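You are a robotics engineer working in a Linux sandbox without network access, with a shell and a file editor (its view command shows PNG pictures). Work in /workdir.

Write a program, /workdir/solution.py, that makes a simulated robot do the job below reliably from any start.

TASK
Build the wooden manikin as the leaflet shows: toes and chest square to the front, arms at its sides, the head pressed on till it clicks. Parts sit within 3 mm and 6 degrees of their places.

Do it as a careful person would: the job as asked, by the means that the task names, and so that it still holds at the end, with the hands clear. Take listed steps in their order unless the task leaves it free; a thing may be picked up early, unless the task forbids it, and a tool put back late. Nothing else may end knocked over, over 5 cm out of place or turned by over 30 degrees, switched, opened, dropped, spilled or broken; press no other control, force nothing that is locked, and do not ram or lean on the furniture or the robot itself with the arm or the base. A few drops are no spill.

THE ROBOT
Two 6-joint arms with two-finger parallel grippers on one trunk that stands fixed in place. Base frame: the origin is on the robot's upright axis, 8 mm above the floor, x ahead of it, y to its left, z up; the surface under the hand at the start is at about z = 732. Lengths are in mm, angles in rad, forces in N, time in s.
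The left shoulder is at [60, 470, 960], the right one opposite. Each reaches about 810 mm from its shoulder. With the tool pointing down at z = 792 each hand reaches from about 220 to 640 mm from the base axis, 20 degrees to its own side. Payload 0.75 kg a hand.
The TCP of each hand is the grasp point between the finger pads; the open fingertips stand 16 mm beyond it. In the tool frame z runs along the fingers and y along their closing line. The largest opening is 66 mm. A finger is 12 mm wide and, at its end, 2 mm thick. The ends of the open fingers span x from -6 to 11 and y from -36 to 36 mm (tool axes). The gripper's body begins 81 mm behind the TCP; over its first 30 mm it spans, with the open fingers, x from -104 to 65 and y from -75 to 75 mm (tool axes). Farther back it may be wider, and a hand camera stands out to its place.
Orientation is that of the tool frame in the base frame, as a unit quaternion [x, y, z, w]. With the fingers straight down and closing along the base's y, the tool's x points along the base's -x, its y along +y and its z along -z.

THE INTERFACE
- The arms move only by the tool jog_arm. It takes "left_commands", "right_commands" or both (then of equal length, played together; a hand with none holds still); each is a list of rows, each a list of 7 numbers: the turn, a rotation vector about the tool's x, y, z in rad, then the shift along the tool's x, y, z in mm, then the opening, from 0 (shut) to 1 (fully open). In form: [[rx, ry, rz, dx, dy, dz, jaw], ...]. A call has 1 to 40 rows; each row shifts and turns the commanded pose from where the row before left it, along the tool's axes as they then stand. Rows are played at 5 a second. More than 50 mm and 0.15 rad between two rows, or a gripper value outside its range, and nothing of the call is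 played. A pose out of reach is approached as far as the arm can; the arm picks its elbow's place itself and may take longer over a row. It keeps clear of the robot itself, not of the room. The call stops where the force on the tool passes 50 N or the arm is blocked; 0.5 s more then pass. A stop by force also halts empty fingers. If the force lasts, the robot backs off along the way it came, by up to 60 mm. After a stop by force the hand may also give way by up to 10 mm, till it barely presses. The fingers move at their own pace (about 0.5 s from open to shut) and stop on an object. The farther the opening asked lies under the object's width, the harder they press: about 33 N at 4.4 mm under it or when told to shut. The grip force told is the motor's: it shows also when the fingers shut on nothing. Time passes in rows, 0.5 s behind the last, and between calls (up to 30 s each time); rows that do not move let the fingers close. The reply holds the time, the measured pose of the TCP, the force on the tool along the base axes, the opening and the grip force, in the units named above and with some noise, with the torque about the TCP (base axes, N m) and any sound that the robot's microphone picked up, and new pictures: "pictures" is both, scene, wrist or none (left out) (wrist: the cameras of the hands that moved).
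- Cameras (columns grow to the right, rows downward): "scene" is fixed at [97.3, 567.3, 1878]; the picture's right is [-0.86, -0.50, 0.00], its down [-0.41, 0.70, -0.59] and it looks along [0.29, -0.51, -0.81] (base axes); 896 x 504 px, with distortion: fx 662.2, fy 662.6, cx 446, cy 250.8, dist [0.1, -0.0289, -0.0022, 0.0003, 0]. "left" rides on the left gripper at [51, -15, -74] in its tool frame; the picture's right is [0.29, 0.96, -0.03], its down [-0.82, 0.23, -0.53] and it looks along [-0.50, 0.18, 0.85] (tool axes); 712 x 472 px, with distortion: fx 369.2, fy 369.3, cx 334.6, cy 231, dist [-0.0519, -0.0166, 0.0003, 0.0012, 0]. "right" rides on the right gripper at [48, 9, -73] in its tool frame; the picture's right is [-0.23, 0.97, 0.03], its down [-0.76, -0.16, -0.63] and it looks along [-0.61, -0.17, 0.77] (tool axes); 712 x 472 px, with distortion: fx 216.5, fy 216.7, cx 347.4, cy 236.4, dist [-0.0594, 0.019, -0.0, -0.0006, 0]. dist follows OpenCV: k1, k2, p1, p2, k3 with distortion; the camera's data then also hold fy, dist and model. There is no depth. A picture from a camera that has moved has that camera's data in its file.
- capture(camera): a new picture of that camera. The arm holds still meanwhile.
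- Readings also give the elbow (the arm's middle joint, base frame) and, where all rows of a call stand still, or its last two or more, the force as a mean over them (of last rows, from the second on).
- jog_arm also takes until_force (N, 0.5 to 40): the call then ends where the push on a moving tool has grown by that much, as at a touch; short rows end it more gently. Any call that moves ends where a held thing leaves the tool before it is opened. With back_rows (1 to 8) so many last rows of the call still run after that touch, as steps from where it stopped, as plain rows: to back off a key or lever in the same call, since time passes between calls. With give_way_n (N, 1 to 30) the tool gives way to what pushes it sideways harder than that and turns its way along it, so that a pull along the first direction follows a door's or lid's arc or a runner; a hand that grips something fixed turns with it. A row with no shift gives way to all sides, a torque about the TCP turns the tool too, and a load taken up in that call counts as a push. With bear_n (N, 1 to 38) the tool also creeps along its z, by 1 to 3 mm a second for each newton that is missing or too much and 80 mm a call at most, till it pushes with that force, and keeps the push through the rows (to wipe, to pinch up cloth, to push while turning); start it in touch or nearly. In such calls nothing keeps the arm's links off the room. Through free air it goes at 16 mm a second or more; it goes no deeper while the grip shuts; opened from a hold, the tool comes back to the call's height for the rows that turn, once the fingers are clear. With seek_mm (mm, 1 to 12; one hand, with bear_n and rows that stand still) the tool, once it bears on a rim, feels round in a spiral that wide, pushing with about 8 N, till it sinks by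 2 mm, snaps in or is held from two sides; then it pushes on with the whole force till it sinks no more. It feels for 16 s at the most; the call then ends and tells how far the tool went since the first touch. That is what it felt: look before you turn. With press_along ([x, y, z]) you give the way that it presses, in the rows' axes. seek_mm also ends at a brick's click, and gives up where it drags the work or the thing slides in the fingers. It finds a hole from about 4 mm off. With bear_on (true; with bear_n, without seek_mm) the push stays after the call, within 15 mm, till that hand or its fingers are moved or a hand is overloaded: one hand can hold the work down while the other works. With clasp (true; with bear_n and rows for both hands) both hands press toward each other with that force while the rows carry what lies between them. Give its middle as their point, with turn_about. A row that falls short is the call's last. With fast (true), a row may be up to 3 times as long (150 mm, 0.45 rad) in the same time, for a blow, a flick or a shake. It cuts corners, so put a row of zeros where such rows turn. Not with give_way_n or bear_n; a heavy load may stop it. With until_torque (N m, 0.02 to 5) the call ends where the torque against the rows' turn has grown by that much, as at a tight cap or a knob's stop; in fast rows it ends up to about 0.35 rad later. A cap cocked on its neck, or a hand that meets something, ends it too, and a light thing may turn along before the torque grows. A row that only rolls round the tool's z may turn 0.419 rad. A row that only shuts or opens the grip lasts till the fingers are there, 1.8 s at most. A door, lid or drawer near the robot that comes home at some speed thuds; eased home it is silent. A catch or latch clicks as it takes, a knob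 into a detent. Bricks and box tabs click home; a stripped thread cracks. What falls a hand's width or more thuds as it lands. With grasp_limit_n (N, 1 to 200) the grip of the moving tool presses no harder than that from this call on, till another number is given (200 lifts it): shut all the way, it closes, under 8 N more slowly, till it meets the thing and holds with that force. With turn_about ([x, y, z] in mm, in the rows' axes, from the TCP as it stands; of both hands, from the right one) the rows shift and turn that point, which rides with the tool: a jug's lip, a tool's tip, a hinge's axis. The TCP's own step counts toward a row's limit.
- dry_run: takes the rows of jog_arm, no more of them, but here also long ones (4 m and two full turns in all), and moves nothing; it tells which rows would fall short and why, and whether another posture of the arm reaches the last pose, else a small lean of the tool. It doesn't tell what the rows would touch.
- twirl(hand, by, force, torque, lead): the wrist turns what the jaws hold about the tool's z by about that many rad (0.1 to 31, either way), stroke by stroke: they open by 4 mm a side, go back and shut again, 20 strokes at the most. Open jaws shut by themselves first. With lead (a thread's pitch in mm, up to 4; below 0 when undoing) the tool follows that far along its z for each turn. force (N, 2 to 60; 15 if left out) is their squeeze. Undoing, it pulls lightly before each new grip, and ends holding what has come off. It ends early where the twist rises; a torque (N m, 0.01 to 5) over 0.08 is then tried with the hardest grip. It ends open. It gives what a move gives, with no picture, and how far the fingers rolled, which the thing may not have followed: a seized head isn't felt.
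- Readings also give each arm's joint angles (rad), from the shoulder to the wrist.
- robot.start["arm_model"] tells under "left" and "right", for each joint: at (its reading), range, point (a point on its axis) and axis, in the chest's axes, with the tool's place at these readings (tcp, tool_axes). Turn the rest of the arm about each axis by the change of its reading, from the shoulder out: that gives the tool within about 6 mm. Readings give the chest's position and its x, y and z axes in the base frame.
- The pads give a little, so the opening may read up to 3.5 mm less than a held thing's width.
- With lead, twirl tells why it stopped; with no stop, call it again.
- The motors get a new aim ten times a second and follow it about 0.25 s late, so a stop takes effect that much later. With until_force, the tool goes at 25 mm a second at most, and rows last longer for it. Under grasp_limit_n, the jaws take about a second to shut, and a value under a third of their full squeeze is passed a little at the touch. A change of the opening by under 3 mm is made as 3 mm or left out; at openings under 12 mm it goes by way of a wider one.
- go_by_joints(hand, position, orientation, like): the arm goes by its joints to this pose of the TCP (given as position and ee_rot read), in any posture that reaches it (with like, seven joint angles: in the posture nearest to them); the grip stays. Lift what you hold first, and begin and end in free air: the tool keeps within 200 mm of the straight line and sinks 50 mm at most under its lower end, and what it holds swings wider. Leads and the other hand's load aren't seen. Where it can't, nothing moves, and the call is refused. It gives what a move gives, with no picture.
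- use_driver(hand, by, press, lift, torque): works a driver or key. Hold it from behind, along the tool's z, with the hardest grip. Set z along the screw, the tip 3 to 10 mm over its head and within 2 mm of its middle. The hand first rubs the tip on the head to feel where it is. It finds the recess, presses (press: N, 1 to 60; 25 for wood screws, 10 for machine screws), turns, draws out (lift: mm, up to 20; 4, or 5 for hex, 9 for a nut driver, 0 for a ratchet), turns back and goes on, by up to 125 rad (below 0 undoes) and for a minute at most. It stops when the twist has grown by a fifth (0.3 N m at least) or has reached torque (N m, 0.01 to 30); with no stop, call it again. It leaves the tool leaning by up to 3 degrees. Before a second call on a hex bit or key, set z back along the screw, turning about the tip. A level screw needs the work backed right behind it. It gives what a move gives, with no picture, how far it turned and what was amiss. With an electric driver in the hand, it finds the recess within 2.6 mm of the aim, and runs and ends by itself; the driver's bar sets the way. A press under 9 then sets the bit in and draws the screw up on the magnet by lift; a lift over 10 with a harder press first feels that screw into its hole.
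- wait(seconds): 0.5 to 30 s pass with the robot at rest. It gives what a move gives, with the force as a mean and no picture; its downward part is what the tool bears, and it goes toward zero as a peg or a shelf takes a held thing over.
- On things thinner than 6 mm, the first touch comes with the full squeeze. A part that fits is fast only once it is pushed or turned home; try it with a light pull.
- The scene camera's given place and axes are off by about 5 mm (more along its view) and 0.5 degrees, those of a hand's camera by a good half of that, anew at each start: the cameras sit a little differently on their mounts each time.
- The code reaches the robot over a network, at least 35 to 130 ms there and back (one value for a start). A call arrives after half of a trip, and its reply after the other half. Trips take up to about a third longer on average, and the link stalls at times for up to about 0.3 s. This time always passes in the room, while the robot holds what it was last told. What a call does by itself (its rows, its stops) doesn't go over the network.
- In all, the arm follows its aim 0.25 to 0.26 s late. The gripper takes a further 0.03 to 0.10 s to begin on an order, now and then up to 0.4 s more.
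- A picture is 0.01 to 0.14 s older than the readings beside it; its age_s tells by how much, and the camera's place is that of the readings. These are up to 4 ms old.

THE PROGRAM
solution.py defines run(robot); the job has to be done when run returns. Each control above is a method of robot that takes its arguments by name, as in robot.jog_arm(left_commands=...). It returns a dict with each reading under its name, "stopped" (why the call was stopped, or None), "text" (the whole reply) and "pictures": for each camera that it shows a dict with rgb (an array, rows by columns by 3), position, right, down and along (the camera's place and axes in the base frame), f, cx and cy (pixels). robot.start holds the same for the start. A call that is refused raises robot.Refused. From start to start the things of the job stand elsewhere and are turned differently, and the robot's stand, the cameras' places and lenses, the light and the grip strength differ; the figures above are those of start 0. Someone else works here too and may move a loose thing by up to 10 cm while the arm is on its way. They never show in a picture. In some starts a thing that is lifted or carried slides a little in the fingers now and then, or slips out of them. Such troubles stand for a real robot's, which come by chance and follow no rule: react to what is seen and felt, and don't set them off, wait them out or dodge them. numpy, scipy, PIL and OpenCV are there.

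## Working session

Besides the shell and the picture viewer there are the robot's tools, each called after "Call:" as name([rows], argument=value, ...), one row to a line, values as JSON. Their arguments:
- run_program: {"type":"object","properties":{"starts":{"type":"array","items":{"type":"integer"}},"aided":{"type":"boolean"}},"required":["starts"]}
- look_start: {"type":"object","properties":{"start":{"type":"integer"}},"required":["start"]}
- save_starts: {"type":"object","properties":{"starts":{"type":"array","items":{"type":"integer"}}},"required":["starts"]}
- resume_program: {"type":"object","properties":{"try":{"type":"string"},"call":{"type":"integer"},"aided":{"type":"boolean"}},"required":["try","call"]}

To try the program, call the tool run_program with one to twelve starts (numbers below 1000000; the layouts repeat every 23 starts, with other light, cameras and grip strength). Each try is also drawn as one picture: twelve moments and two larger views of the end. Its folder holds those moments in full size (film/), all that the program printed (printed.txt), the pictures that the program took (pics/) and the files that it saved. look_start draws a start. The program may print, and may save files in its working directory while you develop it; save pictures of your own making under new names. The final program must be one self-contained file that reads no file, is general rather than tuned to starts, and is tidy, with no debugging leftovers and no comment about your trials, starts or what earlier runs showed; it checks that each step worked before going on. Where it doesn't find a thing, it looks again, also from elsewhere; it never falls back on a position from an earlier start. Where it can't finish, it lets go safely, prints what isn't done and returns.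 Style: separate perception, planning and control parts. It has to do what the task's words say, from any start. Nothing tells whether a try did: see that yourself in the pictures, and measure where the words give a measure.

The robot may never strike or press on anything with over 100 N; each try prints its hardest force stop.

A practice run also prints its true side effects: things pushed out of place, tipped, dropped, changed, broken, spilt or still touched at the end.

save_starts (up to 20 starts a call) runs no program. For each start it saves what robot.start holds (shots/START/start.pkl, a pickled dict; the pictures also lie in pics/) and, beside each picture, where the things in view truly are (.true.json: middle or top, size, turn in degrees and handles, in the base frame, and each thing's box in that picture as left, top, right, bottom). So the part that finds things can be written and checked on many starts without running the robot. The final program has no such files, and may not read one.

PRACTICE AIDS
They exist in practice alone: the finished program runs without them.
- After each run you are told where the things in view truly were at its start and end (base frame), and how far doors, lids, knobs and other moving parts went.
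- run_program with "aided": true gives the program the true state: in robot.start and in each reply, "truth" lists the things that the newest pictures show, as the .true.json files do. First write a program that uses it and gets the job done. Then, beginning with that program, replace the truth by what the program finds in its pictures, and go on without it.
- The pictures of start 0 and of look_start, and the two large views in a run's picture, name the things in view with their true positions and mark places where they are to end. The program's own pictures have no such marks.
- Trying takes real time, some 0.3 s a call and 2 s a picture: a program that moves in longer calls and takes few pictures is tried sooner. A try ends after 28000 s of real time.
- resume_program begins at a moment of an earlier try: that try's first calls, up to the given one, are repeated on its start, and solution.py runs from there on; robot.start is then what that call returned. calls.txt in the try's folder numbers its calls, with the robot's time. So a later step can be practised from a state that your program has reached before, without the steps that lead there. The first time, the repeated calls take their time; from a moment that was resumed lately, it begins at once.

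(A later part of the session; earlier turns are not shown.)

```bash
cd /workdir; cat src/60_job.py src/dev.py
```

```text
# ======================================================================================
# The job
# ======================================================================================

# The turns that need no correction while the figure is being built, and once it is whole.
SQUARE_AT_FIRST = {"shin": 3.2 * DEG, "chest": 2.0 * DEG, "arm": 15 * DEG}
SQUARE_AT_LAST = {"shin": 3.8 * DEG, "chest": 2.8 * DEG, "arm": 2.7 * DEG}
INSPECTIONS = (2, len(STEPS))   # the numbers of parts at which the figure is looked over
PATIENCE = 12                   # troubles before a step is given up


class Job:
    """Decides from what is known about the scene what is to be done next."""

    def __init__(self, robot):
        self.rig, self.scene = Rig(robot), None
        self.goals = []             # the seats towards which the part in hand is on its way
        self.suspects = []          # spots where a missing part may be
        self.stale = False          # things may have moved unseen
        self.inspected = False      # the figure was found in order and has not been touched since
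        self.corrections, self.troubles = Counter(), Counter()

    def explore(self):
        """Calibrates the arms and finds all things, with more views as long as that fails.

        Once it is known where things stand, views from low down make the calibration finer.
        """
        rig, views = self.rig, []
        for arm in rig.arms:
            arm.anchor(rest_posture(arm))
        for tries_left in (2, 1, 0):
            views += rig.overview(3 if views else 5)
            try:
                self.make_sense(views, [])
                break
            except Trouble:
                if not tries_left:
                    raise
        self.make_sense(views, rig.side_views(14))

    def make_sense(self, views, side_views):
        """Sets up the arms' calibration and the scene, in a frame in which the board is level."""
        rig = self.rig
        mounts, marks = calibrate(views + side_views, {arm.side: arm.chain for arm in rig.arms})
        board = find_board(Survey(views))
        level = shift(board.pose[:3, 3]) @ spin(heading(board.pose)) @ inverse(board.pose)
        board.pose, marks = level @ board.pose, apply(level, marks)
        for arm in rig.arms:
            arm.chain.foot, arm.mount = level @ arm.chain.foot, mounts[arm.side]
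        for view in views:
            view.pose, view.tool = level @ view.pose, level @ view.tool
        survey = Survey(views)
        scene = Scene(board, find_plinth(survey, board), find_leaflet(marks, board))
        scene.loose = self.scene.loose if self.scene else []
        self.scene = rig.scene = scene
        self.find_loose(survey)
        scene.clutter = find_clutter(survey, board, scene.things[1:], marks)

    def find_loose(self, survey):
        """Checks where the loose parts were thought to be, and searches for those that are not there."""
        scene = self.scene
        for part in scene.loose:
            fit({part: resting_doubt(part, scene.board)}, best_views(survey.views, part.middle, 10), scene.things)
        for attitudes in (resting_poses, tumbled_poses):
            self.search(survey, attitudes)
        for seat in open_seats(scene):
            for part in scene.loose:
                if part.name == seat.step.name and seat.holds(part, ROUGH):
                    scene.build(seat.step, part)

    def search(self, survey, attitudes):
        """Searches the ground and the pins for missing or unsure parts, and notes where to look for the rest."""
        scene = self.scene
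        unsure = [replace(part, support=0.8) for part in scene.loose if SEEN < part.support <= SURE]
        scene.loose = [part for part in scene.loose if part.support > SURE]
        known, self.suspects = scene.things[2:], []
        if names := list((Counter(step.name for step in STEPS) - Counter(part.name for part in known)).elements()):
            pins = [("arm", seat) for seat in post_seats(scene)] + [(seat.step.name, seat) for seat in open_seats(scene)]
            perched = [Thing(name, scene.board.scale, pose, 0.7) for name, seat in pins if name in names for pose in seat.perches(name, 12)]
            lying = guess_parts(survey, scene.board, scene.plinth, sorted(set(names)), attitudes)
            scene.loose += find_parts(survey, scene.board, scene.plinth, names, known, clear_of(known, unsure + perched + lying))
            if len(scene.things[2:]) < len(STEPS):
                self.suspects = likeliest_spots(clear_of(scene.things[2:], lying))

    def take_stock(self):
        """Looks the whole scene over again, and finds what has moved."""
        scene = self.scene
        self.rig.rest(*self.rig.arms)
        survey = Survey(self.rig.overview(3, self.suspects))
        fit({scene.board: doubt(0, 0.03, 8)}, survey.views, reaches=(20.0, 10.0, 2.9))
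        riders = [replace(part, pose=inverse(scene.plinth.pose) @ part.pose) for part in scene.built.values()]
        scene.shift_figure(find_plinth(survey, scene.board, riders).pose)
        self.find_loose(survey)
        scene.clutter = [points[apart_from(scene.things[1:], points, 30)] for points in scene.clutter]
        self.stale = self.inspected = False

    def plan(self, parts, seats):
        """The next move for one of like parts; the hardest one goes first and has the choice of seats."""
        rig, scene, self.goals = self.rig, self.scene, seats
        for scene.cramped in (False, True):
            moves = [plan_move(scene, part, seats, rig.rooms(part), rig.chance) for part in parts]
            move = max(moves, key=lambda move: move.cost if move.cost < NO_WAY_YET else -move.cost)
            if NO_WAY_YET <= move.cost < np.inf:
                self.goals = stepping_stones(scene, move.part, seats, rig.rooms(move.part), rig.chance) or seats
                move = plan_move(scene, move.part, self.goals, rig.rooms(move.part), rig.chance)
            if move.cost < np.inf:
                return move
        if (move := plan_odd_grip(parts[0], rig.rooms(parts[0]), rig.chance)).cost < np.inf:
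            return move
        for other in sorted(scene.loose, key=lambda one: length(one.middle - parts[0].middle)):
            if other not in parts and length(other.middle - parts[0].middle) < 160:
                move = plan_clearing(scene, other, rig.rooms(other), parts[0], rig.chance)
                if move.cost < np.inf:
                    self.goals = [move.seat]
                    return move
        raise Trouble(f"no hand can take the {parts[0].name}")

    def fetch(self, parts, seats):
        if not parts:
            raise Trouble(f"the {seats[0].step.name} is not found")
        self.rig.rest(*self.rig.arms)
        move = self.plan(parts, seats)
        move.part.fetched += 1
        if move.part.fetched > 2 * PATIENCE:
            raise Trouble(f"the {move.part.name} gets no nearer to its place")
        grasp(self.rig, move)
        lift(move.arm, move.lift, sum(post.rise for post in post_seats(self.scene) if post.holds(move.part, ROUGH)))
        self.deliver(move.arm, [move.seat] if move.seat else [])

    def deliver(self, arm, planned):
        """Brings a held part to its planned seat, else to another goal, the other hand or a waiting place."""
        rig, scene, part = self.rig, self.scene, arm.held
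        rig.rest(rig.other(arm))
        if has_slipped(rig, arm):
            locate_held(rig, arm, rig.watch(arm, part))
        room = rig.room(arm)
        delivery = plan_delivery(arm, room, planned) or plan_delivery(arm, room, self.goals)
        if not delivery and self.hand_over(arm):
            return
        delivery = delivery or plan_delivery(arm, room, waiting_seats(scene, part, resting_poses(part.name, part.scale), rig.chance))
        if not delivery:
            raise Trouble(f"the {part.name} cannot be put anywhere with this grip")
        seat, tool = delivery
        self.inspected &= not seat.step
        put(rig, arm, seat, tool)
        locate_on_seat(scene, part, seat, rig.watch(arm, part))
        if seat.step:
            if not seat.holds(part):
                raise Trouble(f"the {part.name} is not on its pin")
            scene.build(seat.step, part)
            while self.needs_correction(seat.step):
                self.correct(seat.step)

    def hand_over(self, giver):
        """Passes the held part to the other hand, if that hand can then seat it; tells whether it did."""
        rig, part, taker = self.rig, giver.held, self.rig.other(giver)
        room = Room(self.scene.obstacles(part), self.scene.floor)
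        targets = seat_stations({taker: room.beside(giver, rest_posture(giver), FULL_OPENING)}, grips_for(part.name, part.scale), self.goals)
        cost, posture = plan_meeting(room, giver, giver.hold, giver.width, targets, 1.5)
        if cost < np.inf:
            rig.go(giver, posture)
            locate_held(rig, giver, rig.watch(giver, part))
            move = best_move(part, part_stations({taker: rig.room(taker, part)}, part, 0.0), targets)
            if move.cost < np.inf:
                grasp(rig, move)
        return taker.held is part

    def sits_well(self, step):
        offset = seat_for(self.scene, step).offset(self.scene.built[step])
        if step == HEAD:
            return self.rig.clicked or offset.height < 2
        limits = SQUARE_AT_LAST if HEAD in self.scene.built else SQUARE_AT_FIRST
        return abs(offset.turn) < limits.get(step.name, np.pi) + 0.25 * DEG * self.corrections[step] and offset.height < 2.5

    def needs_correction(self, step):
        return not self.sits_well(step) and self.corrections[step] < 8

    def correct(self, step):
        """Presses the head on, or sets a part square; for an arm, two ways to do that take turns."""
        rig, part, seat = self.rig, self.scene.built[step], seat_for(self.scene, step)
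        offset = seat.offset(part)
        twisting = step.name == "arm" and offset.height < 2.5 and abs(offset.turn) < 0.2 and self.corrections[step] % 2 == 0
        self.corrections[step] += 1
        rig.rest(*rig.arms)
        if step == HEAD:
            self.inspected = False
            press_head(rig, part, seat)
        elif twisting and (move := plan_twist(part, rig.rooms(part))).cost < np.inf:
            self.inspected = False
            twist_arm(rig, move, -offset.turn)
        elif (move := plan_turn(part, seat, rig.rooms(part))).cost < np.inf:
            self.inspected = False
            reseat(rig, move)
            if HEAD not in self.scene.built:
                locate_on_seat(self.scene, part, seat, rig.watch(move.arm, part))

    def inspect(self):
        """Measures the figure from all round, and corrects what does not sit well."""
        rig, scene = self.rig, self.scene
        rig.rest(*rig.arms)
        room = Room(scene.obstacles(), scene.floor)
        views = rig.tour(2 * [scene.plinth.at(0, -20, 30)[:3, 3]], (0.4, 1.6), (60, 130), room)
        if shoulders := [part.middle for part in scene.figure if part.name == "arm"]:
            views += rig.tour(3 * shoulders, (0.4, 1.6), (50, 85), room, scene.plinth.pose[:3, 1])
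        locate_figure(scene, views)
        for step, part in list(scene.built.items()):
            if step.name in ("arm", "head") and is_gone(part, views, scene.things):
                del scene.built[step]
                raise Trouble(f"the {part.name} is no longer on the figure")
        self.inspected = True
        for step in filter(self.needs_correction, list(scene.built)):
            self.correct(step)
            if step == CHEST and not self.inspected:
                break

    def advance(self):
        """Does the next thing that is due; tells whether there was one."""
        rig, scene = self.rig, self.scene
        if not scene:
            self.explore()
        elif holders := [arm for arm in rig.arms if arm.held]:
            self.deliver(holders[0], [])
        elif self.stale:
            self.take_stock()
        elif not scene.built and not stands_firm(scene, 25.0 if self.troubles[0] < 3 else 3.0):
            self.fetch([scene.plinth], [plinth_seat(scene)])
        elif not self.inspected and len(scene.built) in INSPECTIONS:
            self.inspect()
        elif seats := open_seats(scene):
            self.fetch([part for part in scene.loose if part.name == seats[0].step.name], seats)
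        else:
            return False
        return True

    def recover(self, for_good):
        """Frees the hands after a trouble. A part stays in hand unless it has given trouble there before."""
        rig, scene = self.rig, self.scene
        rig.call("wait", seconds=1.5)
        for arm in sorted(rig.arms, key=lambda one: one.held is not None):
            part = arm.held
            if part and (arm.width < 1.5 or part in scene.built.values() or part.name == "head" and rig.clicked):
                arm.held, scene.loose = None, [one for one in scene.loose if one is not part]
            withdraw(rig, arm)
            if arm.held:
                self.troubles[part] += 1
                if for_good or self.troubles[part] > 1:
                    lay_aside(rig, arm)
        self.stale = not any(arm.held for arm in rig.arms)

    def undone(self):
        """What is not done, in words."""
        built = self.scene.built if self.scene else {}
        return ([f"{step.name} not in place" for step in STEPS if step not in built]
                + [f"{step.name} not straight" for step in built if not self.sits_well(step)]
                + ["the head has not clicked"] * (not self.rig.clicked))

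    def work(self):
        going = True
        while going:
            try:
                going = self.advance()
            except Trouble as trouble:
                print("trouble:", trouble)
                if not self.scene:
                    return
                self.troubles[len(self.scene.built)] += 1
                going, self.stale = self.troubles[len(self.scene.built)] < PATIENCE, True
                with contextlib.suppress(Trouble):
                    self.recover(for_good=not going)
        for arm in self.rig.arms:
            with contextlib.suppress(Trouble):
                self.rig.rest(arm)


def run(robot):
    job = Job(robot)
    job.work()
    undone = job.undone()
    print("not done: " + "; ".join(undone) if undone else "done: the manikin is built and its head has clicked")




import pickle,time,sys,types,os,glob,traceback
np.set_printoptions(precision=2,suppress=True,linewidth=170)
_m=types.ModuleType('lib');sys.modules['lib']=_m
for _k,_v in list(globals().items()):
    if isinstance(_v,type) and _v.__module__==Thing.__module__ and _k!='Thing' or _k in('Grips','Offset'): _v.__module__='lib'
    setattr(_m,_k,_v) if not _k.startswith('__') else None
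Thing.__module__='lib'
class D: calls=0;t0=time.time();log=open('log.txt','w');n=0;quiet=0;trace=open('trace.pkl','wb');job=None;reply=None
def log(*a,show=False):
    t=f'{D.calls:4d} '+' '.join(f'{x:.2f}' if isinstance(x,float) else str(x) for x in a);D.log.write(t+'\n');D.log.flush()
    if show: print(t)
Rig.__getstate__=lambda s:{k:v for k,v in s.__dict__.items() if k!='robot'}
View.__getstate__=lambda s:{**{k:v for k,v in s.__dict__.items() if k not in('other_hand','lens_table','rgb')},'png':cv2.imencode('.png',s.rgb)[1],'oh':[(p,[o.corners for o in so],m) for p,so,m in s.other_hand]}
def _scs(s,d):
    s.__dict__.update(d)
    if 'fixed' in d and 'leaflet' not in d:
        m=over_board(s.board,s.fixed,3);s.leaflet=s.fixed[~m];s.fittings=apply(inverse(s.board.pose),s.fixed[m])
Scene.__setstate__=_scs
def wrapf(owner,name,before=None,after=None):
    f=owner[name] if isinstance(owner,dict) else getattr(owner,name)
    def g(*a,**k):
        c=before(*a,**k) if before else None
        r=f(*a,**k)
        if after: after(r,c,*a,**k)
        return r
    owner.__setitem__(name,g) if isinstance(owner,dict) else setattr(owner,name,g)
G=globals()
def _call(r,c,rig,name,**k):
    D.calls+=1
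    if 'time_s' in r:
        D.reply=r;a=rig.arms['right_commands' in k or k.get('hand')=='right'];f=sys._getframe(2);st=[]
        while f: st.append(f.f_code.co_name);f=f.f_back
        pickle.dump((D.calls,r['time_s'],time.time()-D.t0,[s for s in st if s!='g'][:7],a.side,a.q,a.aim,a.way,a.force,r[a.side+'_wrist_torque'],a.width,a.pose),D.trace);D.trace.flush()
    for l in r['text'].splitlines():
        if any(w in l.lower() for w in('sound','heard','click','thud')): log('SOUND',l,show=True)
    if "would meet" in r['text']: log('MEET',[l[40:170] for l in r['text'].splitlines() if 'would meet' in l][0],*st[:5])
    if time.time()-D.t0>4800: raise TimeoutError
    if r.get('stopped'): log('STOP',r['stopped'],show=True)
wrapf(Rig,'call',after=_call)
def _fit0(doubts,views,others=(),reaches=None,play=0): return [t.pose for t in doubts]
def _fit(r,c,doubts,views,others=(),reaches=None,play=0):
    caller=sys._getframe(2).f_code.co_name
    if caller in('fit_from','find_parts','find_board','find_plinth','find_loose'): return
    D.n+=1
    log('  fit',D.n,caller,''.join(v.side[0] for v in views),*[f'{t.name} s{t.support:.2f} n{t.in_sight} r{(twist_between(p,t.pose)[:3]/DEG).round(1)} d{twist_between(p,t.pose)[3:].round(1)}' for t,p in zip(doubts,c)])
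    for v in views:
        if not hasattr(v,'id'): v.id=f'v{D.n}_{views.index(v)}.pkl';pickle.dump(v,open(v.id,'wb'))
    pickle.dump((doubts,c,[v.id for v in views],list(others),reaches),open(f'fit{D.n}.pkl','wb'))
wrapf(G,'fit',_fit0,_fit)
def _ff(r,c,poses,t,*a):
    if len(poses)>1 or (t.support<.45 and t.in_sight>40): log('  fit_from',len(poses),t.name,t.support,t.in_sight)
wrapf(G,'fit_from',after=_ff)
def so(o): return f'h{o.height:.1f} a{o.aside:.1f} turn{o.turn/DEG:.1f} tilt{o.tilt/DEG:.1f}'
wrapf(G,'measure_held',after=lambda r,c,rig,arm,seat:log(' measured',so(r),'rise',float(seat.rise)))
wrapf(G,'lower',after=lambda r,c,arm,seat,h:log(' lowered',r,so(seat.offset(arm.held)),arm.force))
wrapf(G,'aim_at_seat',after=lambda r,c,arm,seat,h:log(' aimed',so(seat.offset(arm.held))))
wrapf(G,'grasp',lambda rig,m,*x:log('GRASP',m.part.name,m.arm.side,f'cost {m.cost:.1f} w{m.width:.1f} at',m.part.middle.round(),'dir',(m.part.pose@m.hold)[:3,2],'->',m.seat and(m.seat.step or m.seat.point)),lambda r,c,rig,m,*x:log(' closed',m.arm.width,'err',twist_between(m.hold,m.arm.hold)[3:]))
def true_turns():
    if 'truth' not in D.job.rig.robot.start: return ''
    T=D.job.rig.call('capture',camera='scene')['truth'];T=T['things'] if isinstance(T,dict) else T
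    P=[t for t in T if 'plinth' in t['name']]
    if not P: return 'TRUE ?'
    P=P[0];F=inverse(shift(P['centre'])@spin(P['yaw']*DEG));o=[]
    for t in T:
        n=t['name'].replace('manikin ','').split()[0]
        if n in('shin','chest','arm') and 'centre' in t:
            c=apply(F,np.array(t['centre']))
            if length(c[:2])<45: o.append(f"{n}{'' if n=='chest' else '+' if c[0]>0 else '-'} {wrap(t['yaw']-P['yaw'],180):.0f}")
    return 'TRUE '+', '.join(sorted(o))
wrapf(Scene,'build',after=lambda r,c,sc,st,p:log('PLACED',st.name,st.side,so(seat_for(sc,st).offset(p)),f'{time.time()-D.t0:.0f}s',true_turns() if st.name in('shin','chest','arm','head') else ''))
def turns(j): return ', '.join(sorted(f"{st.name}{['','+','-'][st.side]} {seat_for(j.scene,st).offset(p).turn/DEG:.1f}" for st,p in j.scene.built.items() if st.name in SQUARE_AT_LAST))
wrapf(Job,'correct',lambda j,st:log('CORRECT',st.name,st.side,so(seat_for(j.scene,st).offset(j.scene.built[st])),true_turns()))
wrapf(Job,'inspect',after=lambda r,c,j:log('INSPECTED',j.inspected,turns(j),true_turns(),show=j.inspected))
wrapf(G,'twist_arm',lambda rig,m,t:log('TWIST',m.arm.side,float(t/DEG),f'cost {m.cost:.1f} dir',m.hold[:3,2],m.hold[:3,1]))
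wrapf(G,'reach',after=lambda r,c,rig,m,w:w[1]<.3 and log(' reached',apply(inverse(m.part.pose)@m.arm.pose,np.array([4.,0,8]))-apply(m.hold,np.array([4.,0,8]))))
def _ck(r,c,job):
    pickle.dump(job,open(f'ck{D.calls}.pkl','wb'));log('CHECKPOINT',D.reply.get('time_s'),f'{time.time()-D.t0:.0f}s cpu {time.process_time():.0f}s')
    if not os.path.exists('scene.pkl'): pickle.dump(job,open('scene.pkl','wb'))
wrapf(Job,'advance',after=_ck)
def _fm(r,c,job,survey):
    pickle.dump((job,survey.views),open(f'survey{D.calls}.pkl','wb'));log('FOUND',*[f'{p.name}{p.support:.2f}' for p in job.scene.loose])
wrapf(Job,'find_loose',after=_fm)
wrapf(Job,'recover',lambda j,**k:log('TROUBLE',sys.exc_info()[1],*[f.name for f in traceback.extract_tb(sys.exc_info()[2]) if f.name!='g'][2:]))
PATIENCE=5
_init=Job.__init__
def _jinit(self,robot):
    D.job=self
    if robot.start['time_s']>1:
        path=open('/workdir/tmp/resume.txt').read().strip();j=pickle.load(open(path,'rb'));self.__dict__.update(goals=[],suspects=[],inspected=False,troubles=Counter());self.__dict__.update(j.__dict__);self.rig.robot=robot;self.rig.__dict__.setdefault('clicked',False)
        D.calls=int(os.path.basename(path)[2:-4])
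    else: _init(self,robot)
Job.__init__=_jinit
_run=run
def run(robot):
    try: _run(robot)
    except Exception as e: log('EXC',repr(e),*[f'{f.name}:{f.lineno}' for f in traceback.extract_tb(e.__traceback__) if f.name!='g'][2:],show=True)
    log('END',f'{time.time()-D.t0:.0f}s',show=True)

wrapf(G,'set_astride',lambda rig,m:log('PRESS',m.arm.side,f'cost {m.cost:.1f} dir',(m.part.pose@m.hold)[:3,2],'other',rig.other(m.arm).pose[:3,2]),lambda r,c,rig,m:log(' astride',apply(inverse(m.arm.pose),m.part.at(0,0,CROWN)[:3,3]),m.arm.force))
wrapf(Arm,'push_down',after=lambda r,c,a,s,p,f:log(' push',a.side[0],float(f),a.width,a.force.round(),(apply(a.pose,p)-apply(s,p)).round(1)))
```

```bash
cd /workdir; cat src/50_control.py
```

```text
# ======================================================================================
# Control
# ======================================================================================

LIGHT_FORCE, GRIP_FORCE, FULL_FORCE = 4.0, 20.0, 200.0


class Arm:
    """Moves one arm in joint space and makes up for the sag and friction of its joints."""
    ROW_SHIFT, ROW_TURN, ROWS = 46.0, 0.14, 40
    SOFTNESS = np.array([4.0, 4.1, 4.5, 10.0, 9.0, 10.0]) * 1e-6    # rad for each N mm

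    def __init__(self, rig, side):
        self.rig, self.side = rig, side
        start = rig.robot.start
        self.chain = Chain(start["arm_model"][side], np.array(start["chest position"], float))
        self.held = None            # the thing in the fingers
        self.take_reading(start)
        self.jaw = float(np.clip(self.width / FULL_OPENING, 0, 1))
        self.way = np.ones(6)       # the direction in which each joint last moved
        self.command = None         # the commanded pose, when known
        self.aim = None             # its joint values
        self.mount = inverse(self.pose) @ View(start["pictures"][side], side).told

    def take_reading(self, reply):
        """Merges the coarse joint angles with the finer reading of the tool's pose."""
        side = self.side
        q = self.chain.from_reading(reply[f"{side}_joint angles"])
        read = pose_of(Rotation.from_quat(reply[f"{side}_ee_rot"]).as_matrix(), reply[f"{side}_position"])
        weight = 1 / np.repeat([7e-4, 0.1], 3)
        rows = np.vstack([weight[:, None] * self.chain.jacobian(q), np.eye(6) / 6e-4])
        gap = np.r_[weight * twist_between(self.chain.read_pose(q), read), np.zeros(6)]
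        q += np.linalg.lstsq(rows, gap, rcond=None)[0]
        if self.held:
            self.held.pose = self.chain.pose(q) @ inverse(self.hold)
        self.q, self.width = q, reply[f"{side}_grip_width"]
        self.force = np.array(reply.get(f"{side}_mean force", reply[f"{side}_ft_force"]), float)

    @property
    def pose(self):
        return self.chain.pose(self.q)

    @property
    def hold(self):
        """The tool's pose in the frame of the held thing."""
        return inverse(self.held.pose) @ self.pose

    @property
    def front(self):
        """The fingers and what they hold, in the tool's frame."""
        load = [solid.moved(inverse(self.hold)) for solid in self.held.shape.solids] if self.held else []
        return fingers(round(self.width)) + load

    @property
    def covers(self):
        """The arm as it may stand in a camera's way: poses, solids and margins."""
        _, fore, tool = self.chain.frames(self.q)
        return [(tool, fingers(round(self.width)) + hand_back(self.mount), 2.0), (fore, LINK, 0.0)]

    def lead(self, q, way):
        """How far the command has to be ahead of joints that move in the given directions."""
        load = self.chain.load(q)
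        sag = np.array([0, 2.3 + 3.25 * load, 6.5, 0.5, 1.5, 0])
        friction = np.array([2.4, 7.2 + 1.85 * abs(load), 7.5, 3.5, 4.0, 3.0])
        weight = WEIGHT.get(self.held.name, 0.0) if self.held else 0.0
        return (way * friction - sag) * 1e-3 + (weight and weight * self.SOFTNESS * self.chain.jacobian(q)[5])

    def anchor(self, q):
        """Goes to q by the robot's own joint move, after which the commanded pose is known."""
        self.way = np.where(np.abs(q - self.q) > 0.01, np.sign(q - self.q), 0)
        aim = q + self.lead(q, self.way)
        pose = self.chain.read_pose(aim)
        self.aim = None
        self.rig.call("go_by_joints", hand=self.side, position=pose[:3, 3].tolist(),
                      orientation=Rotation.from_matrix(pose[:3, :3]).as_quat().tolist(),
                      like=self.chain.to_reading(aim))
        self.aim, self.command = aim, pose

    def send(self, aims, **options):
        """Plays joint commands as rows, rounded as the robot rounds them."""
        rows = []
        for aim in aims:
            twist = twist_between(self.command, self.chain.read_pose(aim))
            size = max(length(twist[3:]) / self.ROW_SHIFT, length(twist[:3]) / self.ROW_TURN)
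            count = 1 + int(size / (3 if options.get("fast") else 1))
            for pose in self.chain.read_pose(np.linspace(self.aim, aim, count + 1)[1:]):
                step = inverse(self.command) @ pose
                turn, move = rotation_vector(step[:3, :3]).round(4), step[:3, 3].round(1)
                rows.append([*turn.tolist(), *move.tolist(), self.jaw])
                self.command = self.command @ pose_of(rotation(turn), move)
            self.aim = aim
        for first in range(0, len(rows), self.ROWS):
            reply = self.rig.call("jog_arm", **{f"{self.side}_commands": rows[first:first + self.ROWS]}, **options)
            if reply["stopped"]:
                self.aim, self.command, self.way = self.q.copy(), self.chain.read_pose(self.q), np.zeros(6)
                raise Trouble(f"the {self.side} arm {reply['stopped']}")

    def follow(self, path, take_up=False, **options):
        """Leads the joints through the given values.

        With take_up, joints that turn back first get a row of their own to overcome friction.
        """
        aims, last = [], self.q
        stray = self.aim - self.q - self.lead(self.q, self.way)
        for q in path:
            way = np.where(np.abs(q - last) > 1e-6, np.sign(q - last), self.way)
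            stray = stray * np.exp(-np.abs(q - last).max() / 0.02)
            stray = np.where(way == self.way, stray, 0.0)
            if take_up and np.any(way[1:3] != self.way[1:3]):
                aims.append(last + self.lead(last, 0.8 * way) + stray)
            aims.append(q + self.lead(q, way) + stray)
            self.way, last = way, q
        self.send(aims, **options)

    def travel(self, path):
        """Moves through free air along a joint path, slowly at its ends and corners."""
        path = np.array([self.q, *path])
        bends = angle_between(path[1:-1] - path[:-2], path[2:] - path[1:-1])
        places = []
        for start, end in itertools.pairwise([0, *1 + np.flatnonzero(bends > 0.3), len(path) - 1]):
            shares = np.linspace(0, 1, 4 + int((end - start) / (2.5 if self.held else 4.0)))[1:]
            places += list(start + (end - start) * shares ** 2 * (3 - 2 * shares))
        self.follow(np.array([np.interp(places, np.arange(len(path)), joint) for joint in path.T]).T, fast=True)
        if np.abs(self.q - path[-1]).max() > 0.06:
            self.anchor(path[-1])

    def slide(self, goal, step=3.0, **options):
        """Moves the tool along a straight line, as closely as the joints' limits allow."""
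        path = np.array(list(itertools.accumulate(straight_line(self.pose, goal, step), self.chain.approach, initial=self.q)))
        rest = twist_between(self.chain.pose(path[-1]), goal)
        if length(rest[3:]) > 5 or length(rest[:3]) > 0.2:
            raise Trouble(f"the {self.side} arm cannot follow a straight line there")
        idle = np.abs(path - self.q).max(axis=0) < 8e-4
        path[:, idle] = self.q[idle]
        self.follow(path[1:], take_up=True, **options)

    def miss(self, goal, point, axis):
        """How far a point of the tool is from its goal: across the axis, along it, and the turn."""
        gap = apply(goal, point) - apply(self.pose, point)
        along = gap @ axis
        return length(gap - along * axis), abs(along), length(twist_between(self.pose, goal)[:3])

    def settle(self, goal, point=(0, 0, 0), axis=UP, within=(0.5, 1.0, 0.012), tries=10):
        """Creeps to a pose in small steps, sparing joints that would have to turn back."""
        point = np.asarray(point, float)
        weight = np.zeros((6, 6))
        weight[:3, :3] = np.eye(3) / within[2]
        weight[3:, 3:] = np.eye(3) / within[0] + np.outer(axis, axis) * (1 / within[1] - 1 / within[0])
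        for attempt in range(tries):
            if np.all(self.miss(goal, point, axis) < np.multiply(within, 1 + 0.13 * attempt)):
                break
            gap = weight @ np.r_[twist_between(self.pose, goal)[:3], apply(goal, point) - apply(self.pose, point)]
            self.follow([self.q + self.best_step(weight @ self.chain.jacobian(self.q + self.chain.offsets, point), gap)])

    def best_step(self, effect, gap):
        """The joint step that leaves the least error, counting how roughly each joint answers."""
        onward, back = np.full(6, 5e-4), np.array([1.2, 4.0, 3.0, 1.5, 1.5, 1.5]) * 1e-3
        best = (np.inf, None)
        for moving in itertools.product((False, True), repeat=6):
            moving = np.array(moving)
            if moving.any():
                step = np.zeros(6)
                step[moving] = np.linalg.lstsq(effect[:, moving], gap, rcond=None)[0]
                rough = moving * (np.where(step * self.way > 0, onward, back) + 0.05 * np.abs(step))
                cost = np.sum((gap - effect @ step) ** 2) + np.sum((effect * rough) ** 2)
                best = min(best, (cost, step), key=lambda entry: entry[0])
        return best[1]

    def roll(self, angle):
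        """Turns the last joint and no other."""
        self.send(self.aim + np.outer(np.linspace(0, angle, 4)[1:], np.eye(6)[5]))
        self.way = np.r_[self.way[:5], np.sign(angle)]

    def push_down(self, start, point, force):
        """Winds the joints up, so that a point of the tool pushes straight down, plumb under where it started."""
        sunk = (apply(self.pose, point) - apply(start, point)) * UP
        q = self.chain.approach(self.q, shift(sunk) @ start)
        aim = q + self.lead(q, self.way) - force * self.SOFTNESS * self.chain.jacobian(q + self.chain.offsets, point)[5]
        self.send([*np.linspace(self.aim, aim, 4)[1:], aim])

    def relax(self):
        """Takes the strain out of joints that are held up."""
        self.way = np.zeros(6)
        self.send(np.linspace(self.aim, self.q + self.lead(self.q, self.way), 6)[1:])

    def set_jaw(self, width, force=FULL_FORCE):
        self.jaw = float(np.clip(width / FULL_OPENING, 0, 1))
        self.send([self.aim, self.aim], grasp_limit_n=force)


class Rig:
    """The robot in its scene: moves the arms clear of all things and takes pictures with them."""

    def __init__(self, robot):
        self.robot, self.scene = robot, None
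        self.clicked = False        # whether the microphone has picked up a click
        self.arms = [Arm(self, side) for side in SIDES]
        self.chance = np.random.default_rng(0)

    def call(self, name, **arguments):
        try:
            reply = getattr(self.robot, name)(**arguments)
        except self.robot.Refused as refusal:
            raise Trouble(f"{name} was refused: {refusal}") from refusal
        self.clicked |= any(sound in str(reply.get("heard")) for sound in ("click", "snap"))
        if "left_position" in reply:
            for arm in self.arms:
                arm.take_reading(reply)
        return reply

    def other(self, arm):
        return self.arms[1 - self.arms.index(arm)]

    def room(self, arm, without=None):
        other = self.other(arm)
        return Room(self.scene.obstacles(without or arm.held), self.scene.floor).beside(other, other.q, other.width)

    def rooms(self, part):
        return {arm: self.room(arm, part) for arm in self.arms}

    def go(self, arm, q):
        if not arm.chain.slack(q) > 0:
            raise Trouble(f"the {arm.side} arm cannot reach there")
        if np.abs(arm.q - q).max() > 0.01:
            arm.travel(find_route(arm, q, self.room(arm)))

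    def rest(self, *arms):
        for arm in arms:
            if np.abs(arm.q - rest_posture(arm)).max() > 0.04:
                self.go(arm, rest_posture(arm))
                arm.anchor(rest_posture(arm))
            if arm.jaw < 1 and not arm.held:
                arm.set_jaw(FULL_OPENING)

    def look(self, arm):
        self.call("wait", seconds=0.5)
        view = View(self.call("capture", camera=arm.side)["pictures"][arm.side], arm.side, arm.q, arm.width)
        view.place_on(arm.chain, arm.mount)
        view.other_hand = self.other(arm).covers
        return view

    def look_at(self, arm, thing, eye, count, also=()):
        """Views of a thing, and also of some points, from other sides than an eye has and than each other."""
        probes = np.array([*apply(thing.pose, self.chance.choice(thing.shape.filling, 6)), *also])
        covers = [(one.pose, one.shape.solids, -2.0) for one in self.scene.things if one is not thing] + self.other(arm).covers
        views = []
        for _ in range(count):
            postures = view_postures(arm, probes, covers, [eye] + [view.eye for view in views], self.room(arm))
            for q in itertools.islice(postures, 0, 40, 10):
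                with contextlib.suppress(NoWay):
                    self.go(arm, q)
                    views.append(self.look(arm))
                    break
        return views

    def watch(self, arm, thing, also=()):
        """Views of a thing: one from the hand that works on it, and two from the other hand."""
        own = self.look(arm)
        views = [own, *self.look_at(self.other(arm), thing, own.eye, 2, also)]
        self.rest(self.other(arm))
        return views

    def tour(self, targets, pitches, distances, room, across=(0, 0, 0)):
        """Views of the targets by one arm after the other."""
        views = []
        for arm in self.arms:
            own = room.beside(self.other(arm), self.other(arm).q, FULL_OPENING)
            for q in survey_postures(arm, targets, pitches, distances, across, own, self.chance):
                with contextlib.suppress(NoWay):
                    arm.travel(find_route(arm, q, own))
                    views.append(self.look(arm))
            arm.travel(find_route(arm, rest_posture(arm), own))
        return views

    def overview(self, columns, spots=()):
        """Views of the whole work area and more of some spots, taken from well above all that may be there."""
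        targets = np.array(combinations_of([370, 490, 610], np.linspace(-330, 170, columns), [np.mean(WORK_Z)])).T
        points = block((680, 700), WORK_Y, (900, 1030)).skin(20)
        if self.scene:
            points = np.concatenate([points, self.scene.obstacles()])
        return self.tour([*targets, *spots, *spots], (0.6, 1.6), (220, 380), Room(points, lambda places: WORK_Z[1] + 125))

    def side_views(self, count):
        """Views from postures like those in which the arms will work on the figure."""
        targets = self.scene.plinth.middle + self.chance.uniform([-60, -120, 50], [60, 120, 260], (count, 3))
        return self.tour(targets, (0.0, 0.8), (60, 200), Room(self.scene.obstacles(), self.scene.floor))
```

```bash
cd /workdir; cat src/40_planning.py; cat src/22_manikin.py
```

```text
# ======================================================================================
# Planning: free space and views
# ======================================================================================

class Room:
    """What an arm has to keep clear of: points on things, the surface below and the trunk."""
    PLENTY, TRUNK_FRONT = 30.0, 120.0

    def __init__(self, points, floor):
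        self.points, self.floor, self.tree = points, floor, cKDTree(points, balanced_tree=False)

    def beside(self, arm, q, width):
        """The same room with another arm in it."""
        return Room(np.concatenate([self.points, arm_points(arm, q, width)]), self.floor)

    def gaps(self, solids, poses, least=-np.inf):
        """The smallest gap of solids at each of some poses; the search ends once one is under least."""
        poses = poses.reshape(-1, 4, 4)
        gaps = np.full(len(poses), self.PLENTY)
        for solid in solids:
            if solid not in LINK:
                corners = apply(poses, solid.corners)
                gaps = np.minimum(gaps, np.minimum(corners[..., 2] - self.floor(corners), corners[..., 0] - self.TRUNK_FRONT).min(axis=1))
            if np.any(gaps < least):
                break
            middles = cKDTree(apply(poses, solid.middle[None])[:, 0])
            pairs = middles.sparse_distance_matrix(self.tree, solid.radius + max(gaps.max(), 0), output_type="ndarray")
            for index in np.unique(pairs["i"]):
                near = self.points[pairs["j"][pairs["i"] == index]]
                gaps[index] = min(gaps[index], solid.distance((near - poses[index, :3, 3]) @ poses[index, :3, :3]).min())
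        return gaps

    def arm_gaps(self, arm, path, front, least=-np.inf):
        """The gaps of an arm, with the given solids in front of its hand, along a joint path."""
        (upper, fore, tool), hand = arm.chain.frames(path), front + hand_back(arm.mount)
        gaps = self.gaps(hand, tool, least)
        if np.any(gaps < least):
            return gaps
        return np.minimum.reduce([gaps, self.gaps(LINK, upper, least), self.gaps(LINK, fore, least),
                                  PLATFORM.gaps(hand, arm.chain.read_pose(path), least)])

    def is_free(self, arm, path, margin, slack=0.0):
        return np.all(arm.chain.slack(path) > slack) and np.all(self.arm_gaps(arm, path, arm.front, margin) >= margin)


# The front of the robot's platform, which the robot keeps its read poses out of.
PLATFORM = Room(block((100, 179), (-620, 620), (770, 835)).skin(8), lambda places: 0.0)


def arm_points(arm, q, width):
    upper, fore, tool = arm.chain.frames(q)
    hand = fingers(round(min(width + PLAY, FULL_OPENING))) + hand_back(arm.mount)
    return np.concatenate([apply(pose, coarse_skin(solid)) for pose, solids in ((upper, LINK), (fore, LINK), (tool, hand)) for solid in solids])


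def joint_path(waypoints, spacing=30.0):
    """Joint values about so many mm apart, straight in joint space from one waypoint to the next."""
    return np.concatenate([np.linspace(a, b, 2 + int(np.abs(b - a) @ [700, 700, 500, 200, 250, 110] / spacing))[1:]
                           for a, b in itertools.pairwise(waypoints)])


def find_route(arm, goal, room):
    """A joint path from where the arm is to the goal, going over or round what is in the way.

    Ways up and out grow from both ends till two can be joined. The gap asked for is smaller near
    a tight end, and shrinks as the search goes on.
    """
    ends, chance = np.array([arm.q, goal]), np.random.default_rng(0)
    tight, places = room.arm_gaps(arm, ends, arm.front) - 2, arm.chain.pose(ends)[:, :3, 3]

    def is_open(start, end, care):
        path = joint_path([start, end], 30 * care)
        away = length(arm.chain.pose(path)[:, None, :3, 3] - places)
        gaps = (tight + 0.2 * np.maximum(away - 40, 0)).min(axis=1).clip(max=25)
        return room.is_free(arm, path, np.minimum(gaps, care * gaps), min(arm.chain.slack(arm.q) - 0.02, 0))

    outward, inward = [[arm.q]], [[goal]]
    for attempt, care in enumerate(np.linspace(1, 0.3, 250)):
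        if is_open(outward[-1][-1], inward[-1][-1], care):
            return joint_path(outward[-1] + inward[-1][::-1])
        lift, at_random = 0.1 * (1 + attempt % 6), attempt >= 18
        for ways in (outward, inward):
            way = ways[chance.integers(len(ways)) * (at_random and attempt % 5 < 2)]
            via = way[-1] + lift * ([0, -1, 0.4 * (attempt // 6 % 3), 0, 0, 0] + chance.normal(0, 0.5, 6) * at_random)
            via[4] = max(via[4], min(way[-1][4], 0.25))
            if len(way) < 3 and is_open(way[-1], via, care):
                ways.append([*way, via])
    raise NoWay(f"the {arm.side} arm finds no free way")


def rest_posture(arm):
    return arm.chain.solve_read(shift(arm.chain.shoulder) @ spin(-0.25 * np.sign(arm.chain.shoulder[1]))
                                @ shift([250, 0, 120]) @ pointing(0, 1.4, 0))


def strain(arm, q, margin=0.06):
    """How awkward postures are; infinite for those that the arm can't take."""
    chain = arm.chain
    cost = (0.4 * q[..., 3] ** 2 + 4 * np.maximum(0.7 - q[..., 4], 0) + 3 * np.maximum(chain.crank + 0.7 - q[..., 2], 0)
            + 4 * np.maximum(0.3 - np.minimum(q - chain.low, chain.high - q), 0).sum(axis=-1))
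    return np.where((chain.slack(q) > margin) & (np.abs(q[..., 3]) < 2.5 - 5 * margin), cost, np.inf)


def shortest_tour(start, postures):
    tour, left = [start], list(postures)
    while left:
        tour.append(left.pop(int(np.argmin(np.abs(left - tour[-1]) @ [2, 2, 2, 1, 1, 1]))))
    return tour[1:]


def survey_postures(arm, targets, pitches, distances, across, room, chance):
    """One posture for each target that looks at it within the given ranges and across a direction, all as unlike as can be."""
    chosen, count = [], 400
    for target in targets:
        azimuth = np.arctan2(*(target - arm.chain.shoulder)[1::-1]) + chance.uniform(-1.5, 1.5, count)
        poses = (shift(target) @ pointing(azimuth, chance.uniform(*pitches, count), chance.uniform(-3, 3, count))
                 @ shift(np.outer(chance.uniform(*distances, count), [0.2, 0, -1])))
        rays = unit((poses @ arm.mount)[:, :3, 3] - target)
        q = arm.chain.solve(poses[(poses[:, 0, 3] > 180) & (np.abs(poses[:, 1, 3]) < 480) & (np.abs(rays @ across) < 0.45)])
        q = q[strain(arm, q) < 3]
        if chosen:
            q = q[np.argsort(-length((q[:, None] - chosen) * [3, 2, 2, 1, 2, 0.5]).min(axis=1))]
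        chosen += itertools.islice((one for one in q if room.is_free(arm, one, 29)), 1)
    return shortest_tour(arm.q, chosen)


def view_postures(arm, probes, covers, earlier, room):
    """Postures, best first, that show some points from near by, and not as the earlier eyes saw them."""
    target = probes.mean(axis=0)
    azimuth, pitch, roll, distance = combinations_of(full_turn(24), np.arange(0.0, 1.5, 0.2), full_turn(6), [55, 85, 125, 180, 280])
    poses = shift(target) @ pointing(azimuth, pitch, roll) @ shift(np.outer(distance, [0.3, 0, -1]))
    q, eyes = arm.chain.solve(poses), (poses @ arm.mount)[:, :3, 3]
    rays = unit(eyes - target)
    merit = np.mean([~hidden(probe, eyes, covers) for probe in probes], axis=0) ** 2 * (rays[:, 2] > -0.1)
    merit *= (0.15 + np.min([length(np.cross(rays, unit(eye - target))) for eye in earlier] + [length(rays[:, :2])], axis=0))
    merit /= length(eyes - target) * (1 + 0.1 * strain(arm, q) + 0.03 * np.nansum(np.abs(q - arm.q), axis=1))
    return (q[index] for index in np.argsort(-merit) if merit[index] > 0 and room.is_free(arm, q[index], 22))


# The kit at its usual size. A part's frame lies at the lower mouth of its bore, with z along the
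# bore and the figure's front towards -y.
HEIGHT = {"plinth": 17.3, "shin": 56.0, "thigh": 58.0, "hip": 32.7, "waist": 14.85, "chest": 48.0, "arm": 14.5}
WEIGHT = {"plinth": 7.0}        # in N; the other parts are too light to matter
ROD_TOP, LEG_SPREAD, SPINE_TOP = 147.0, 11.65, 107.5
SHOULDER_SPREAD, SHOULDER_SEAT, SHOULDER_TOP = 29.5, 28.5, 45.0
BOARD = (250.0, 135.0, 10.0)
POSTS, POST_SEAT, POST_TOP = [(-215, 90), (180, 70)], 120.0, 136.0
PEGS = [(-60, 60), (40, 60), (105, 50), (-162, 40), (-138, 40), (-190, -70), (-120, -70), (120, -70), (190, -70)]
LABEL = [(x, y, HEIGHT["plinth"]) for x, y in ((-20.5, -35), (20.5, -35), (20.5, -48.5), (-20.5, -48.5))]
INSTEP = [(x, y, 6.9) for x, y in ((6, -5), (7.3, -21.5), (4, -30.6), (-4, -30.6), (-7.3, -21.5), (-6, -5))]
ROUND_PARTS = ("thigh", "waist", "head")
SPLAY = pose_of(about(1, -4 * DEG))                         # how an arm's limb slants away from its bore
HANGING = pose_of(about(1, 3.8 * DEG), [-0.5, 0, 0.3])      # how an arm leans on its pin


def pin(low, high, x=0.0, y=0.0):
    return turned({low: 1.8, high - 2: 1.8, high: 0.9}, x, y, sides=12)


def kit_solids():
    disc = turned({0: 62, 12.5: 62, HEIGHT["plinth"]: 55}, sides=32)
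    foot = [(x, y, height) for x, y, z in INSTEP for height in (0, z)]
    limb = (turned({-82: 2.5, -81: 3.3, -56: 5.4, -49.3: 4, -45.5: 5, -42: 3.8, -40: 4.7, -7: 6.1, 7: 5.3, 11: 2.3}, sides=16)
            + turned({-101.4: 1.6, -92: 5.4, -86: 5.2, -82: 3.6}, oval=0.53, sides=16))
    slant = shift([12.1, 0, 0]) @ SPLAY
    return {
        "board": ([block((-BOARD[0], BOARD[0]), (-BOARD[1], BOARD[1]), (-1, BOARD[2] - 1))]
                  + [turned({BOARD[2]: 3.5, POST_SEAT: 3.5}, x, y, sides=12)[0] for x, y in POSTS]),
        "disc": disc,
        "plinth": disc + pin(17, ROD_TOP, LEG_SPREAD) + pin(17, ROD_TOP, -LEG_SPREAD),
        "shin": turned({0: 7.3, 7: 7.3, 13: 5.4, 40: 8.2, 56: 6.3})[::-1] + [Solid(np.array(foot))],
        "thigh": turned({0: 4.5, 2: 6.5, 5: 7.5, 8: 7, 10.4: 6, 10.5: 7.4, 46: 10.6, 58: 8})[::-1],
        "hip": turned({0: 13.3, 8: 14.9, 20: 13.3, 31.5: 9.8, 32.7: 8}, oval=1.6) + pin(32, SPINE_TOP),
        "waist": turned({0: 7.5, 3: 9.8, 7.4: 10.75, 11.85: 9.8, 14.85: 7.5}),
        "chest": (turned({0: 9.3, 30: 13.3, 40: 14, 45: 11.3, 48: 5.3}, oval=1.5) + [block((-33, 33), (-4, 4), (26, SHOULDER_SEAT))]
                  + pin(28, SHOULDER_TOP, SHOULDER_SPREAD) + pin(28, SHOULDER_TOP, -SHOULDER_SPREAD)),
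        "arm": turned({0: 4.9, 3.7: 7.1, 7.25: 7.35, 10.5: 7, 14.5: 4.5}) + [solid.moved(slant) for solid in limb],
        "head": turned({0: 5.6, 9: 5.6, 15: 9.3, 25: 12, 32: 12.8, 38: 10.5, 42: 6.5, 44: 2})[::-1],
    }


KIT = kit_solids()


@functools.lru_cache(maxsize=None)
def kit_shape(name, scale):
    marks = np.zeros((0, 2, 3))
    if name == "plinth":
        marks = loop(LABEL, 10)
    elif name in HEIGHT and name != "hip":
        marks = loop(about(2, full_turn(12)) @ [2.4, 0, HEIGHT[name]], 1)
    if name == "shin":
        marks = np.concatenate([marks, loop(INSTEP, 4)])
    return Shape([Solid(solid.corners * scale) for solid in KIT[name]], marks * [[scale], [1]],
                 12.0 if name == "board" else 2.0)


def laid_down(name, scale, candidates):
    """Poses of a part on the plane z = 0, with its weight over the origin, one for each distinct way down."""
    shape, downs = kit_shape(name, scale), []
    for down in candidates:
        if name in ROUND_PARTS:
            down = np.array([length(down[:2]), 0, -abs(down[2]) if name == "waist" else down[2]])
        if all(angle_between(down, other) > 0.5 for other in downs):
            downs.append(down)
    turns = [swing(down + [1e-6, 0, 0], -UP) for down in downs]
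    return [pose_of(turn, [*-(turn @ shape.filling.mean(axis=0))[:2], -(shape.corners @ turn[2]).min()]) for turn in turns]


@functools.lru_cache(maxsize=None)
def resting_poses(name, scale):
    """The ways in which a part rests steadily."""
    shape = kit_shape(name, scale)
    hull, weight = Solid(shape.corners), shape.filling.mean(axis=0)
    heights = -(hull.normals @ weight + hull.levels)
    steady = (hull.distance(weight + hull.normals * heights[:, None]) < 0.02) & (heights < 30)
    return laid_down(name, scale, [*[-UP] * (name != "arm"), *hull.normals[steady][np.argsort(heights[steady])]])


@functools.lru_cache(maxsize=None)
def tumbled_poses(name, scale):
    """Attitudes all round, for a part that leans or has come to rest on a narrow face."""
    return laid_down(name, scale, pointing(*combinations_of(full_turn(12), np.arange(-90, 91, 30) * DEG, [0]))[:, :3, 2])


@dataclass(eq=False)
class Thing:
    """A thing of the kit, where it is, how often it has been fetched and at which tool poses that failed.

    So many points of its outline were last in sight, and the pictures bore out such a share of them.
    """
    name: str
    scale: float
    pose: np.ndarray
    support: float = 0.0
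    in_sight: int = 0
    fetched: int = 0
    missed: tuple = ()

    @property
    def shape(self):
        return kit_shape(self.name, self.scale)

    @property
    def middle(self):
        return apply(self.pose, self.shape.solids[0].middle)

    def at(self, *point):
        """The thing's frame, moved to a point that is given at the kit's usual size."""
        return self.pose @ shift(np.multiply(point, self.scale))

    def adjust(self, change):
        pivot = shift(self.middle)
        self.pose = (nudged(pivot, change[:6]) @ inverse(pivot) @ self.pose
                     @ shift(-change[6] * self.shape.solids[0].middle))
        self.scale *= 1 + change[6]
```

```bash
cd /workdir; awk '$1>=660 && $1<=790' runs/060_start253/log.txt | cut -c1-230 | head -90
```

```text
 662   fit 327 reach rr arm s0.67 n329 r[-0.1  0.  -0.3] d[-0.  -0.9 -0.5]
 666   fit 328 reach rrr arm s0.66 n482 r[-0.  -0.  -0.6] d[-0.3  0.6 -0.1]
 674  closed 11.30 err [ 0.08 -0.24 -0.03]
 674 CHECKPOINT 1221.60 1443s cpu 118s
 676   fit 329 has_slipped r arm s0.77 n100 r[-0.4  1.3 -0.2] d[-0.5  0.2  0.8]
 688   fit 330 locate_held rll arm s0.55 n388 r[ 0.1 -0.1 -3.9] d[ 0.3  1.  -0.4]
 688   fit 331 locate_on_seat rll plinth s0.83 n139 r[0.  0.  0.4] d[ 0.6  0.2 -0.1]
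 688   fit 332 locate_on_seat rll arm s0.56 n384 r[-0.1 -0.  -0.5] d[ 0.1  0.1 -0.3] chest s0.53 n312 r[-0.3  0.7 -1.3] d[-1.   0.2 -0.2]
 688  measured h24.4 a2.4 turn-5.2 tilt0.1 rise 16.93
 691  aimed h19.3 a0.2 turn0.2 tilt0.4
 695  lowered False h13.7 a0.8 turn-0.1 tilt0.5 [ 2.1 -1.4  7. ]
 705   fit 333 locate_held rll arm s0.56 n383 r[0.6 0.6 4.3] d[ 0.1 -1.5  0.7]
 705   fit 334 locate_on_seat rll plinth s0.75 n354 r[0.  0.  0.2] d[ 0.2  0.1 -0.1]
 705   fit 335 locate_on_seat rll arm s0.56 n384 r[-0.   0.1  0.7] d[-0.3  0.4 -0.1] chest s0.52 n268 r[ 1.7  0.7 -4. ] d[ 0.6 -0.4  0.4]
 705  measured h14.7 a0.7 turn4.7 tilt0.9 rise 16.93
 716   fit 336 locate_held rll arm s0.56 n401 r[-0.2 -0.   0. ] d[-0.3  0.6  0.1]
 716   fit 337 locate_on_seat rll plinth s0.88 n44 r[ 0.  0. -0.] d[-0.5  0.5  0. ]
 716   fit 338 locate_on_seat rll arm s0.58 n398 r[-0.1 -0.1 -0.5] d[ 0.  -0.6  0.1] chest s0.50 n374 r[-0.5 -0.2 -1.3] d[-0.9  0.3  0.2]
 716  measured h25.7 a2.5 turn4.5 tilt0.2 rise 16.93
 718  aimed h19.8 a0.4 turn-0.0 tilt0.1
 722  lowered False h14.3 a1.0 turn-0.1 tilt0.5 [ 2.6 -0.9  7.2]
 732   fit 339 locate_held rll arm s0.54 n391 r[0.7 0.6 0.5] d[ 0.7 -0.3  0.5]
 732   fit_from 41 arm 0.56 385
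 732   fit 340 locate_on_seat rll plinth s0.80 n203 r[ 0.  0. -0.] d[ 0.8  0.2 -0.1]
 732   fit 341 locate_on_seat rll arm s0.52 n404 r[-0.1  0.2  1.7] d[-0.4  0.8 -0.3] chest s0.50 n337 r[ 1.3  2.  -3.5] d[ 0.3 -0.1  0.3]
 732  measured h14.2 a0.5 turn0.7 tilt0.8 rise 16.93
 743   fit 342 locate_held rll arm s0.55 n359 r[-0.1 -0.   0.1] d[-0.4 -0.1 -0.3]
 743   fit_from 41 arm 0.55 360
 743   fit_from 121 arm 0.55 360
 743   fit 343 locate_on_seat rll plinth s0.75 n297 r[0.  0.  0.2] d[-0.1  0.6  0.1]
 743   fit 344 locate_on_seat rll arm s0.56 n355 r[-0.1  0.1  0.5] d[ 0.1 -0.2  0. ] chest s0.53 n334 r[-1.4 -1.6 -0.7] d[-0.9 -0.8 -0.1]
 743  measured h25.6 a1.6 turn0.7 tilt0.4 rise 16.93
 748  aimed h19.3 a0.2 turn-0.3 tilt0.3
 752  lowered False h13.6 a1.5 turn-0.3 tilt0.5 [1.6 0.2 6.1]
 762   fit 345 locate_held rll arm s0.56 n421 r[-0.2  0.2  0.9] d[-0.4 -0.4  0.1]
 762   fit 346 locate_on_seat rll plinth s0.78 n185 r[ 0.   0.  -0.1] d[ 0.1 -0.4 -0. ]
 762   fit 347 locate_on_seat rll arm s0.55 n420 r[-0.2 -0.   0.5] d[-0.3  0.3 -0.1] chest s0.49 n305 r[ 1.5  0.7 -1.7] d[0.5 0.4 0.1]
 762  measured h13.6 a0.5 turn1.6 tilt0.1 rise 16.93
 764  lowered False h13.9 a1.4 turn-0.5 tilt0.4 [0.9 0.  5.4]
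 774   fit 348 locate_held rll arm s0.62 n406 r[ 0.2 -0.2 -0.3] d[0.8 0.2 0.1]
 774   fit 349 locate_on_seat rll plinth s0.75 n112 r[ 0.  0. -0.] d[ 0.6  0.5 -0. ]
 774   fit 350 locate_on_seat rll arm s0.61 n408 r[-0.  -0.  -0.1] d[-0.2  0.2 -0.3] chest s0.53 n287 r[-0.3 -0.4 -0.7] d[ 0.6  0.2 -0. ]
 774  measured h13.2 a0.9 turn-0.8 tilt0.6 rise 16.93
 776  lowered False h13.2 a0.6 turn0.2 tilt0.7 [-3.  -3.6  4.9]
 776 TROUBLE the arm does not go onto its pin deliver put thread
 782   fit 351 has_slipped r arm s0.62 n103 r[-1.3 -0.3 -0.2] d[-0.6 -0.   0.8]
```

```bash
cd /workdir/tmp; cat sf.py; python3 sf.py 060_start253 347 350 h=25 k=6
```

```text
from dev import *
# sf.py run n1 n2 ... [h=half] [k=zoom] [raw=1]
o=dict(a.split('=') for a in sys.argv if '=' in a);h=float(o.get('h',45));k=float(o.get('k',3.4));rows=[]
for n in [a for a in sys.argv[2:] if '=' not in a]:
    d,b,V,others,_=getfit(sys.argv[1],n);T=list(d)
    rows.append([cv2.resize(v.rgb[...,::-1],(400,265),interpolation=cv2.INTER_AREA) if 'raw' in o else label(overlay(v,T,c=T[0].middle+UP*float(o.get('z',0)),half=(h,h),k=k),f'{n} {v.side} {length(v.eye-T[0].middle):.0f}') for v in V])
grid(rows)
```

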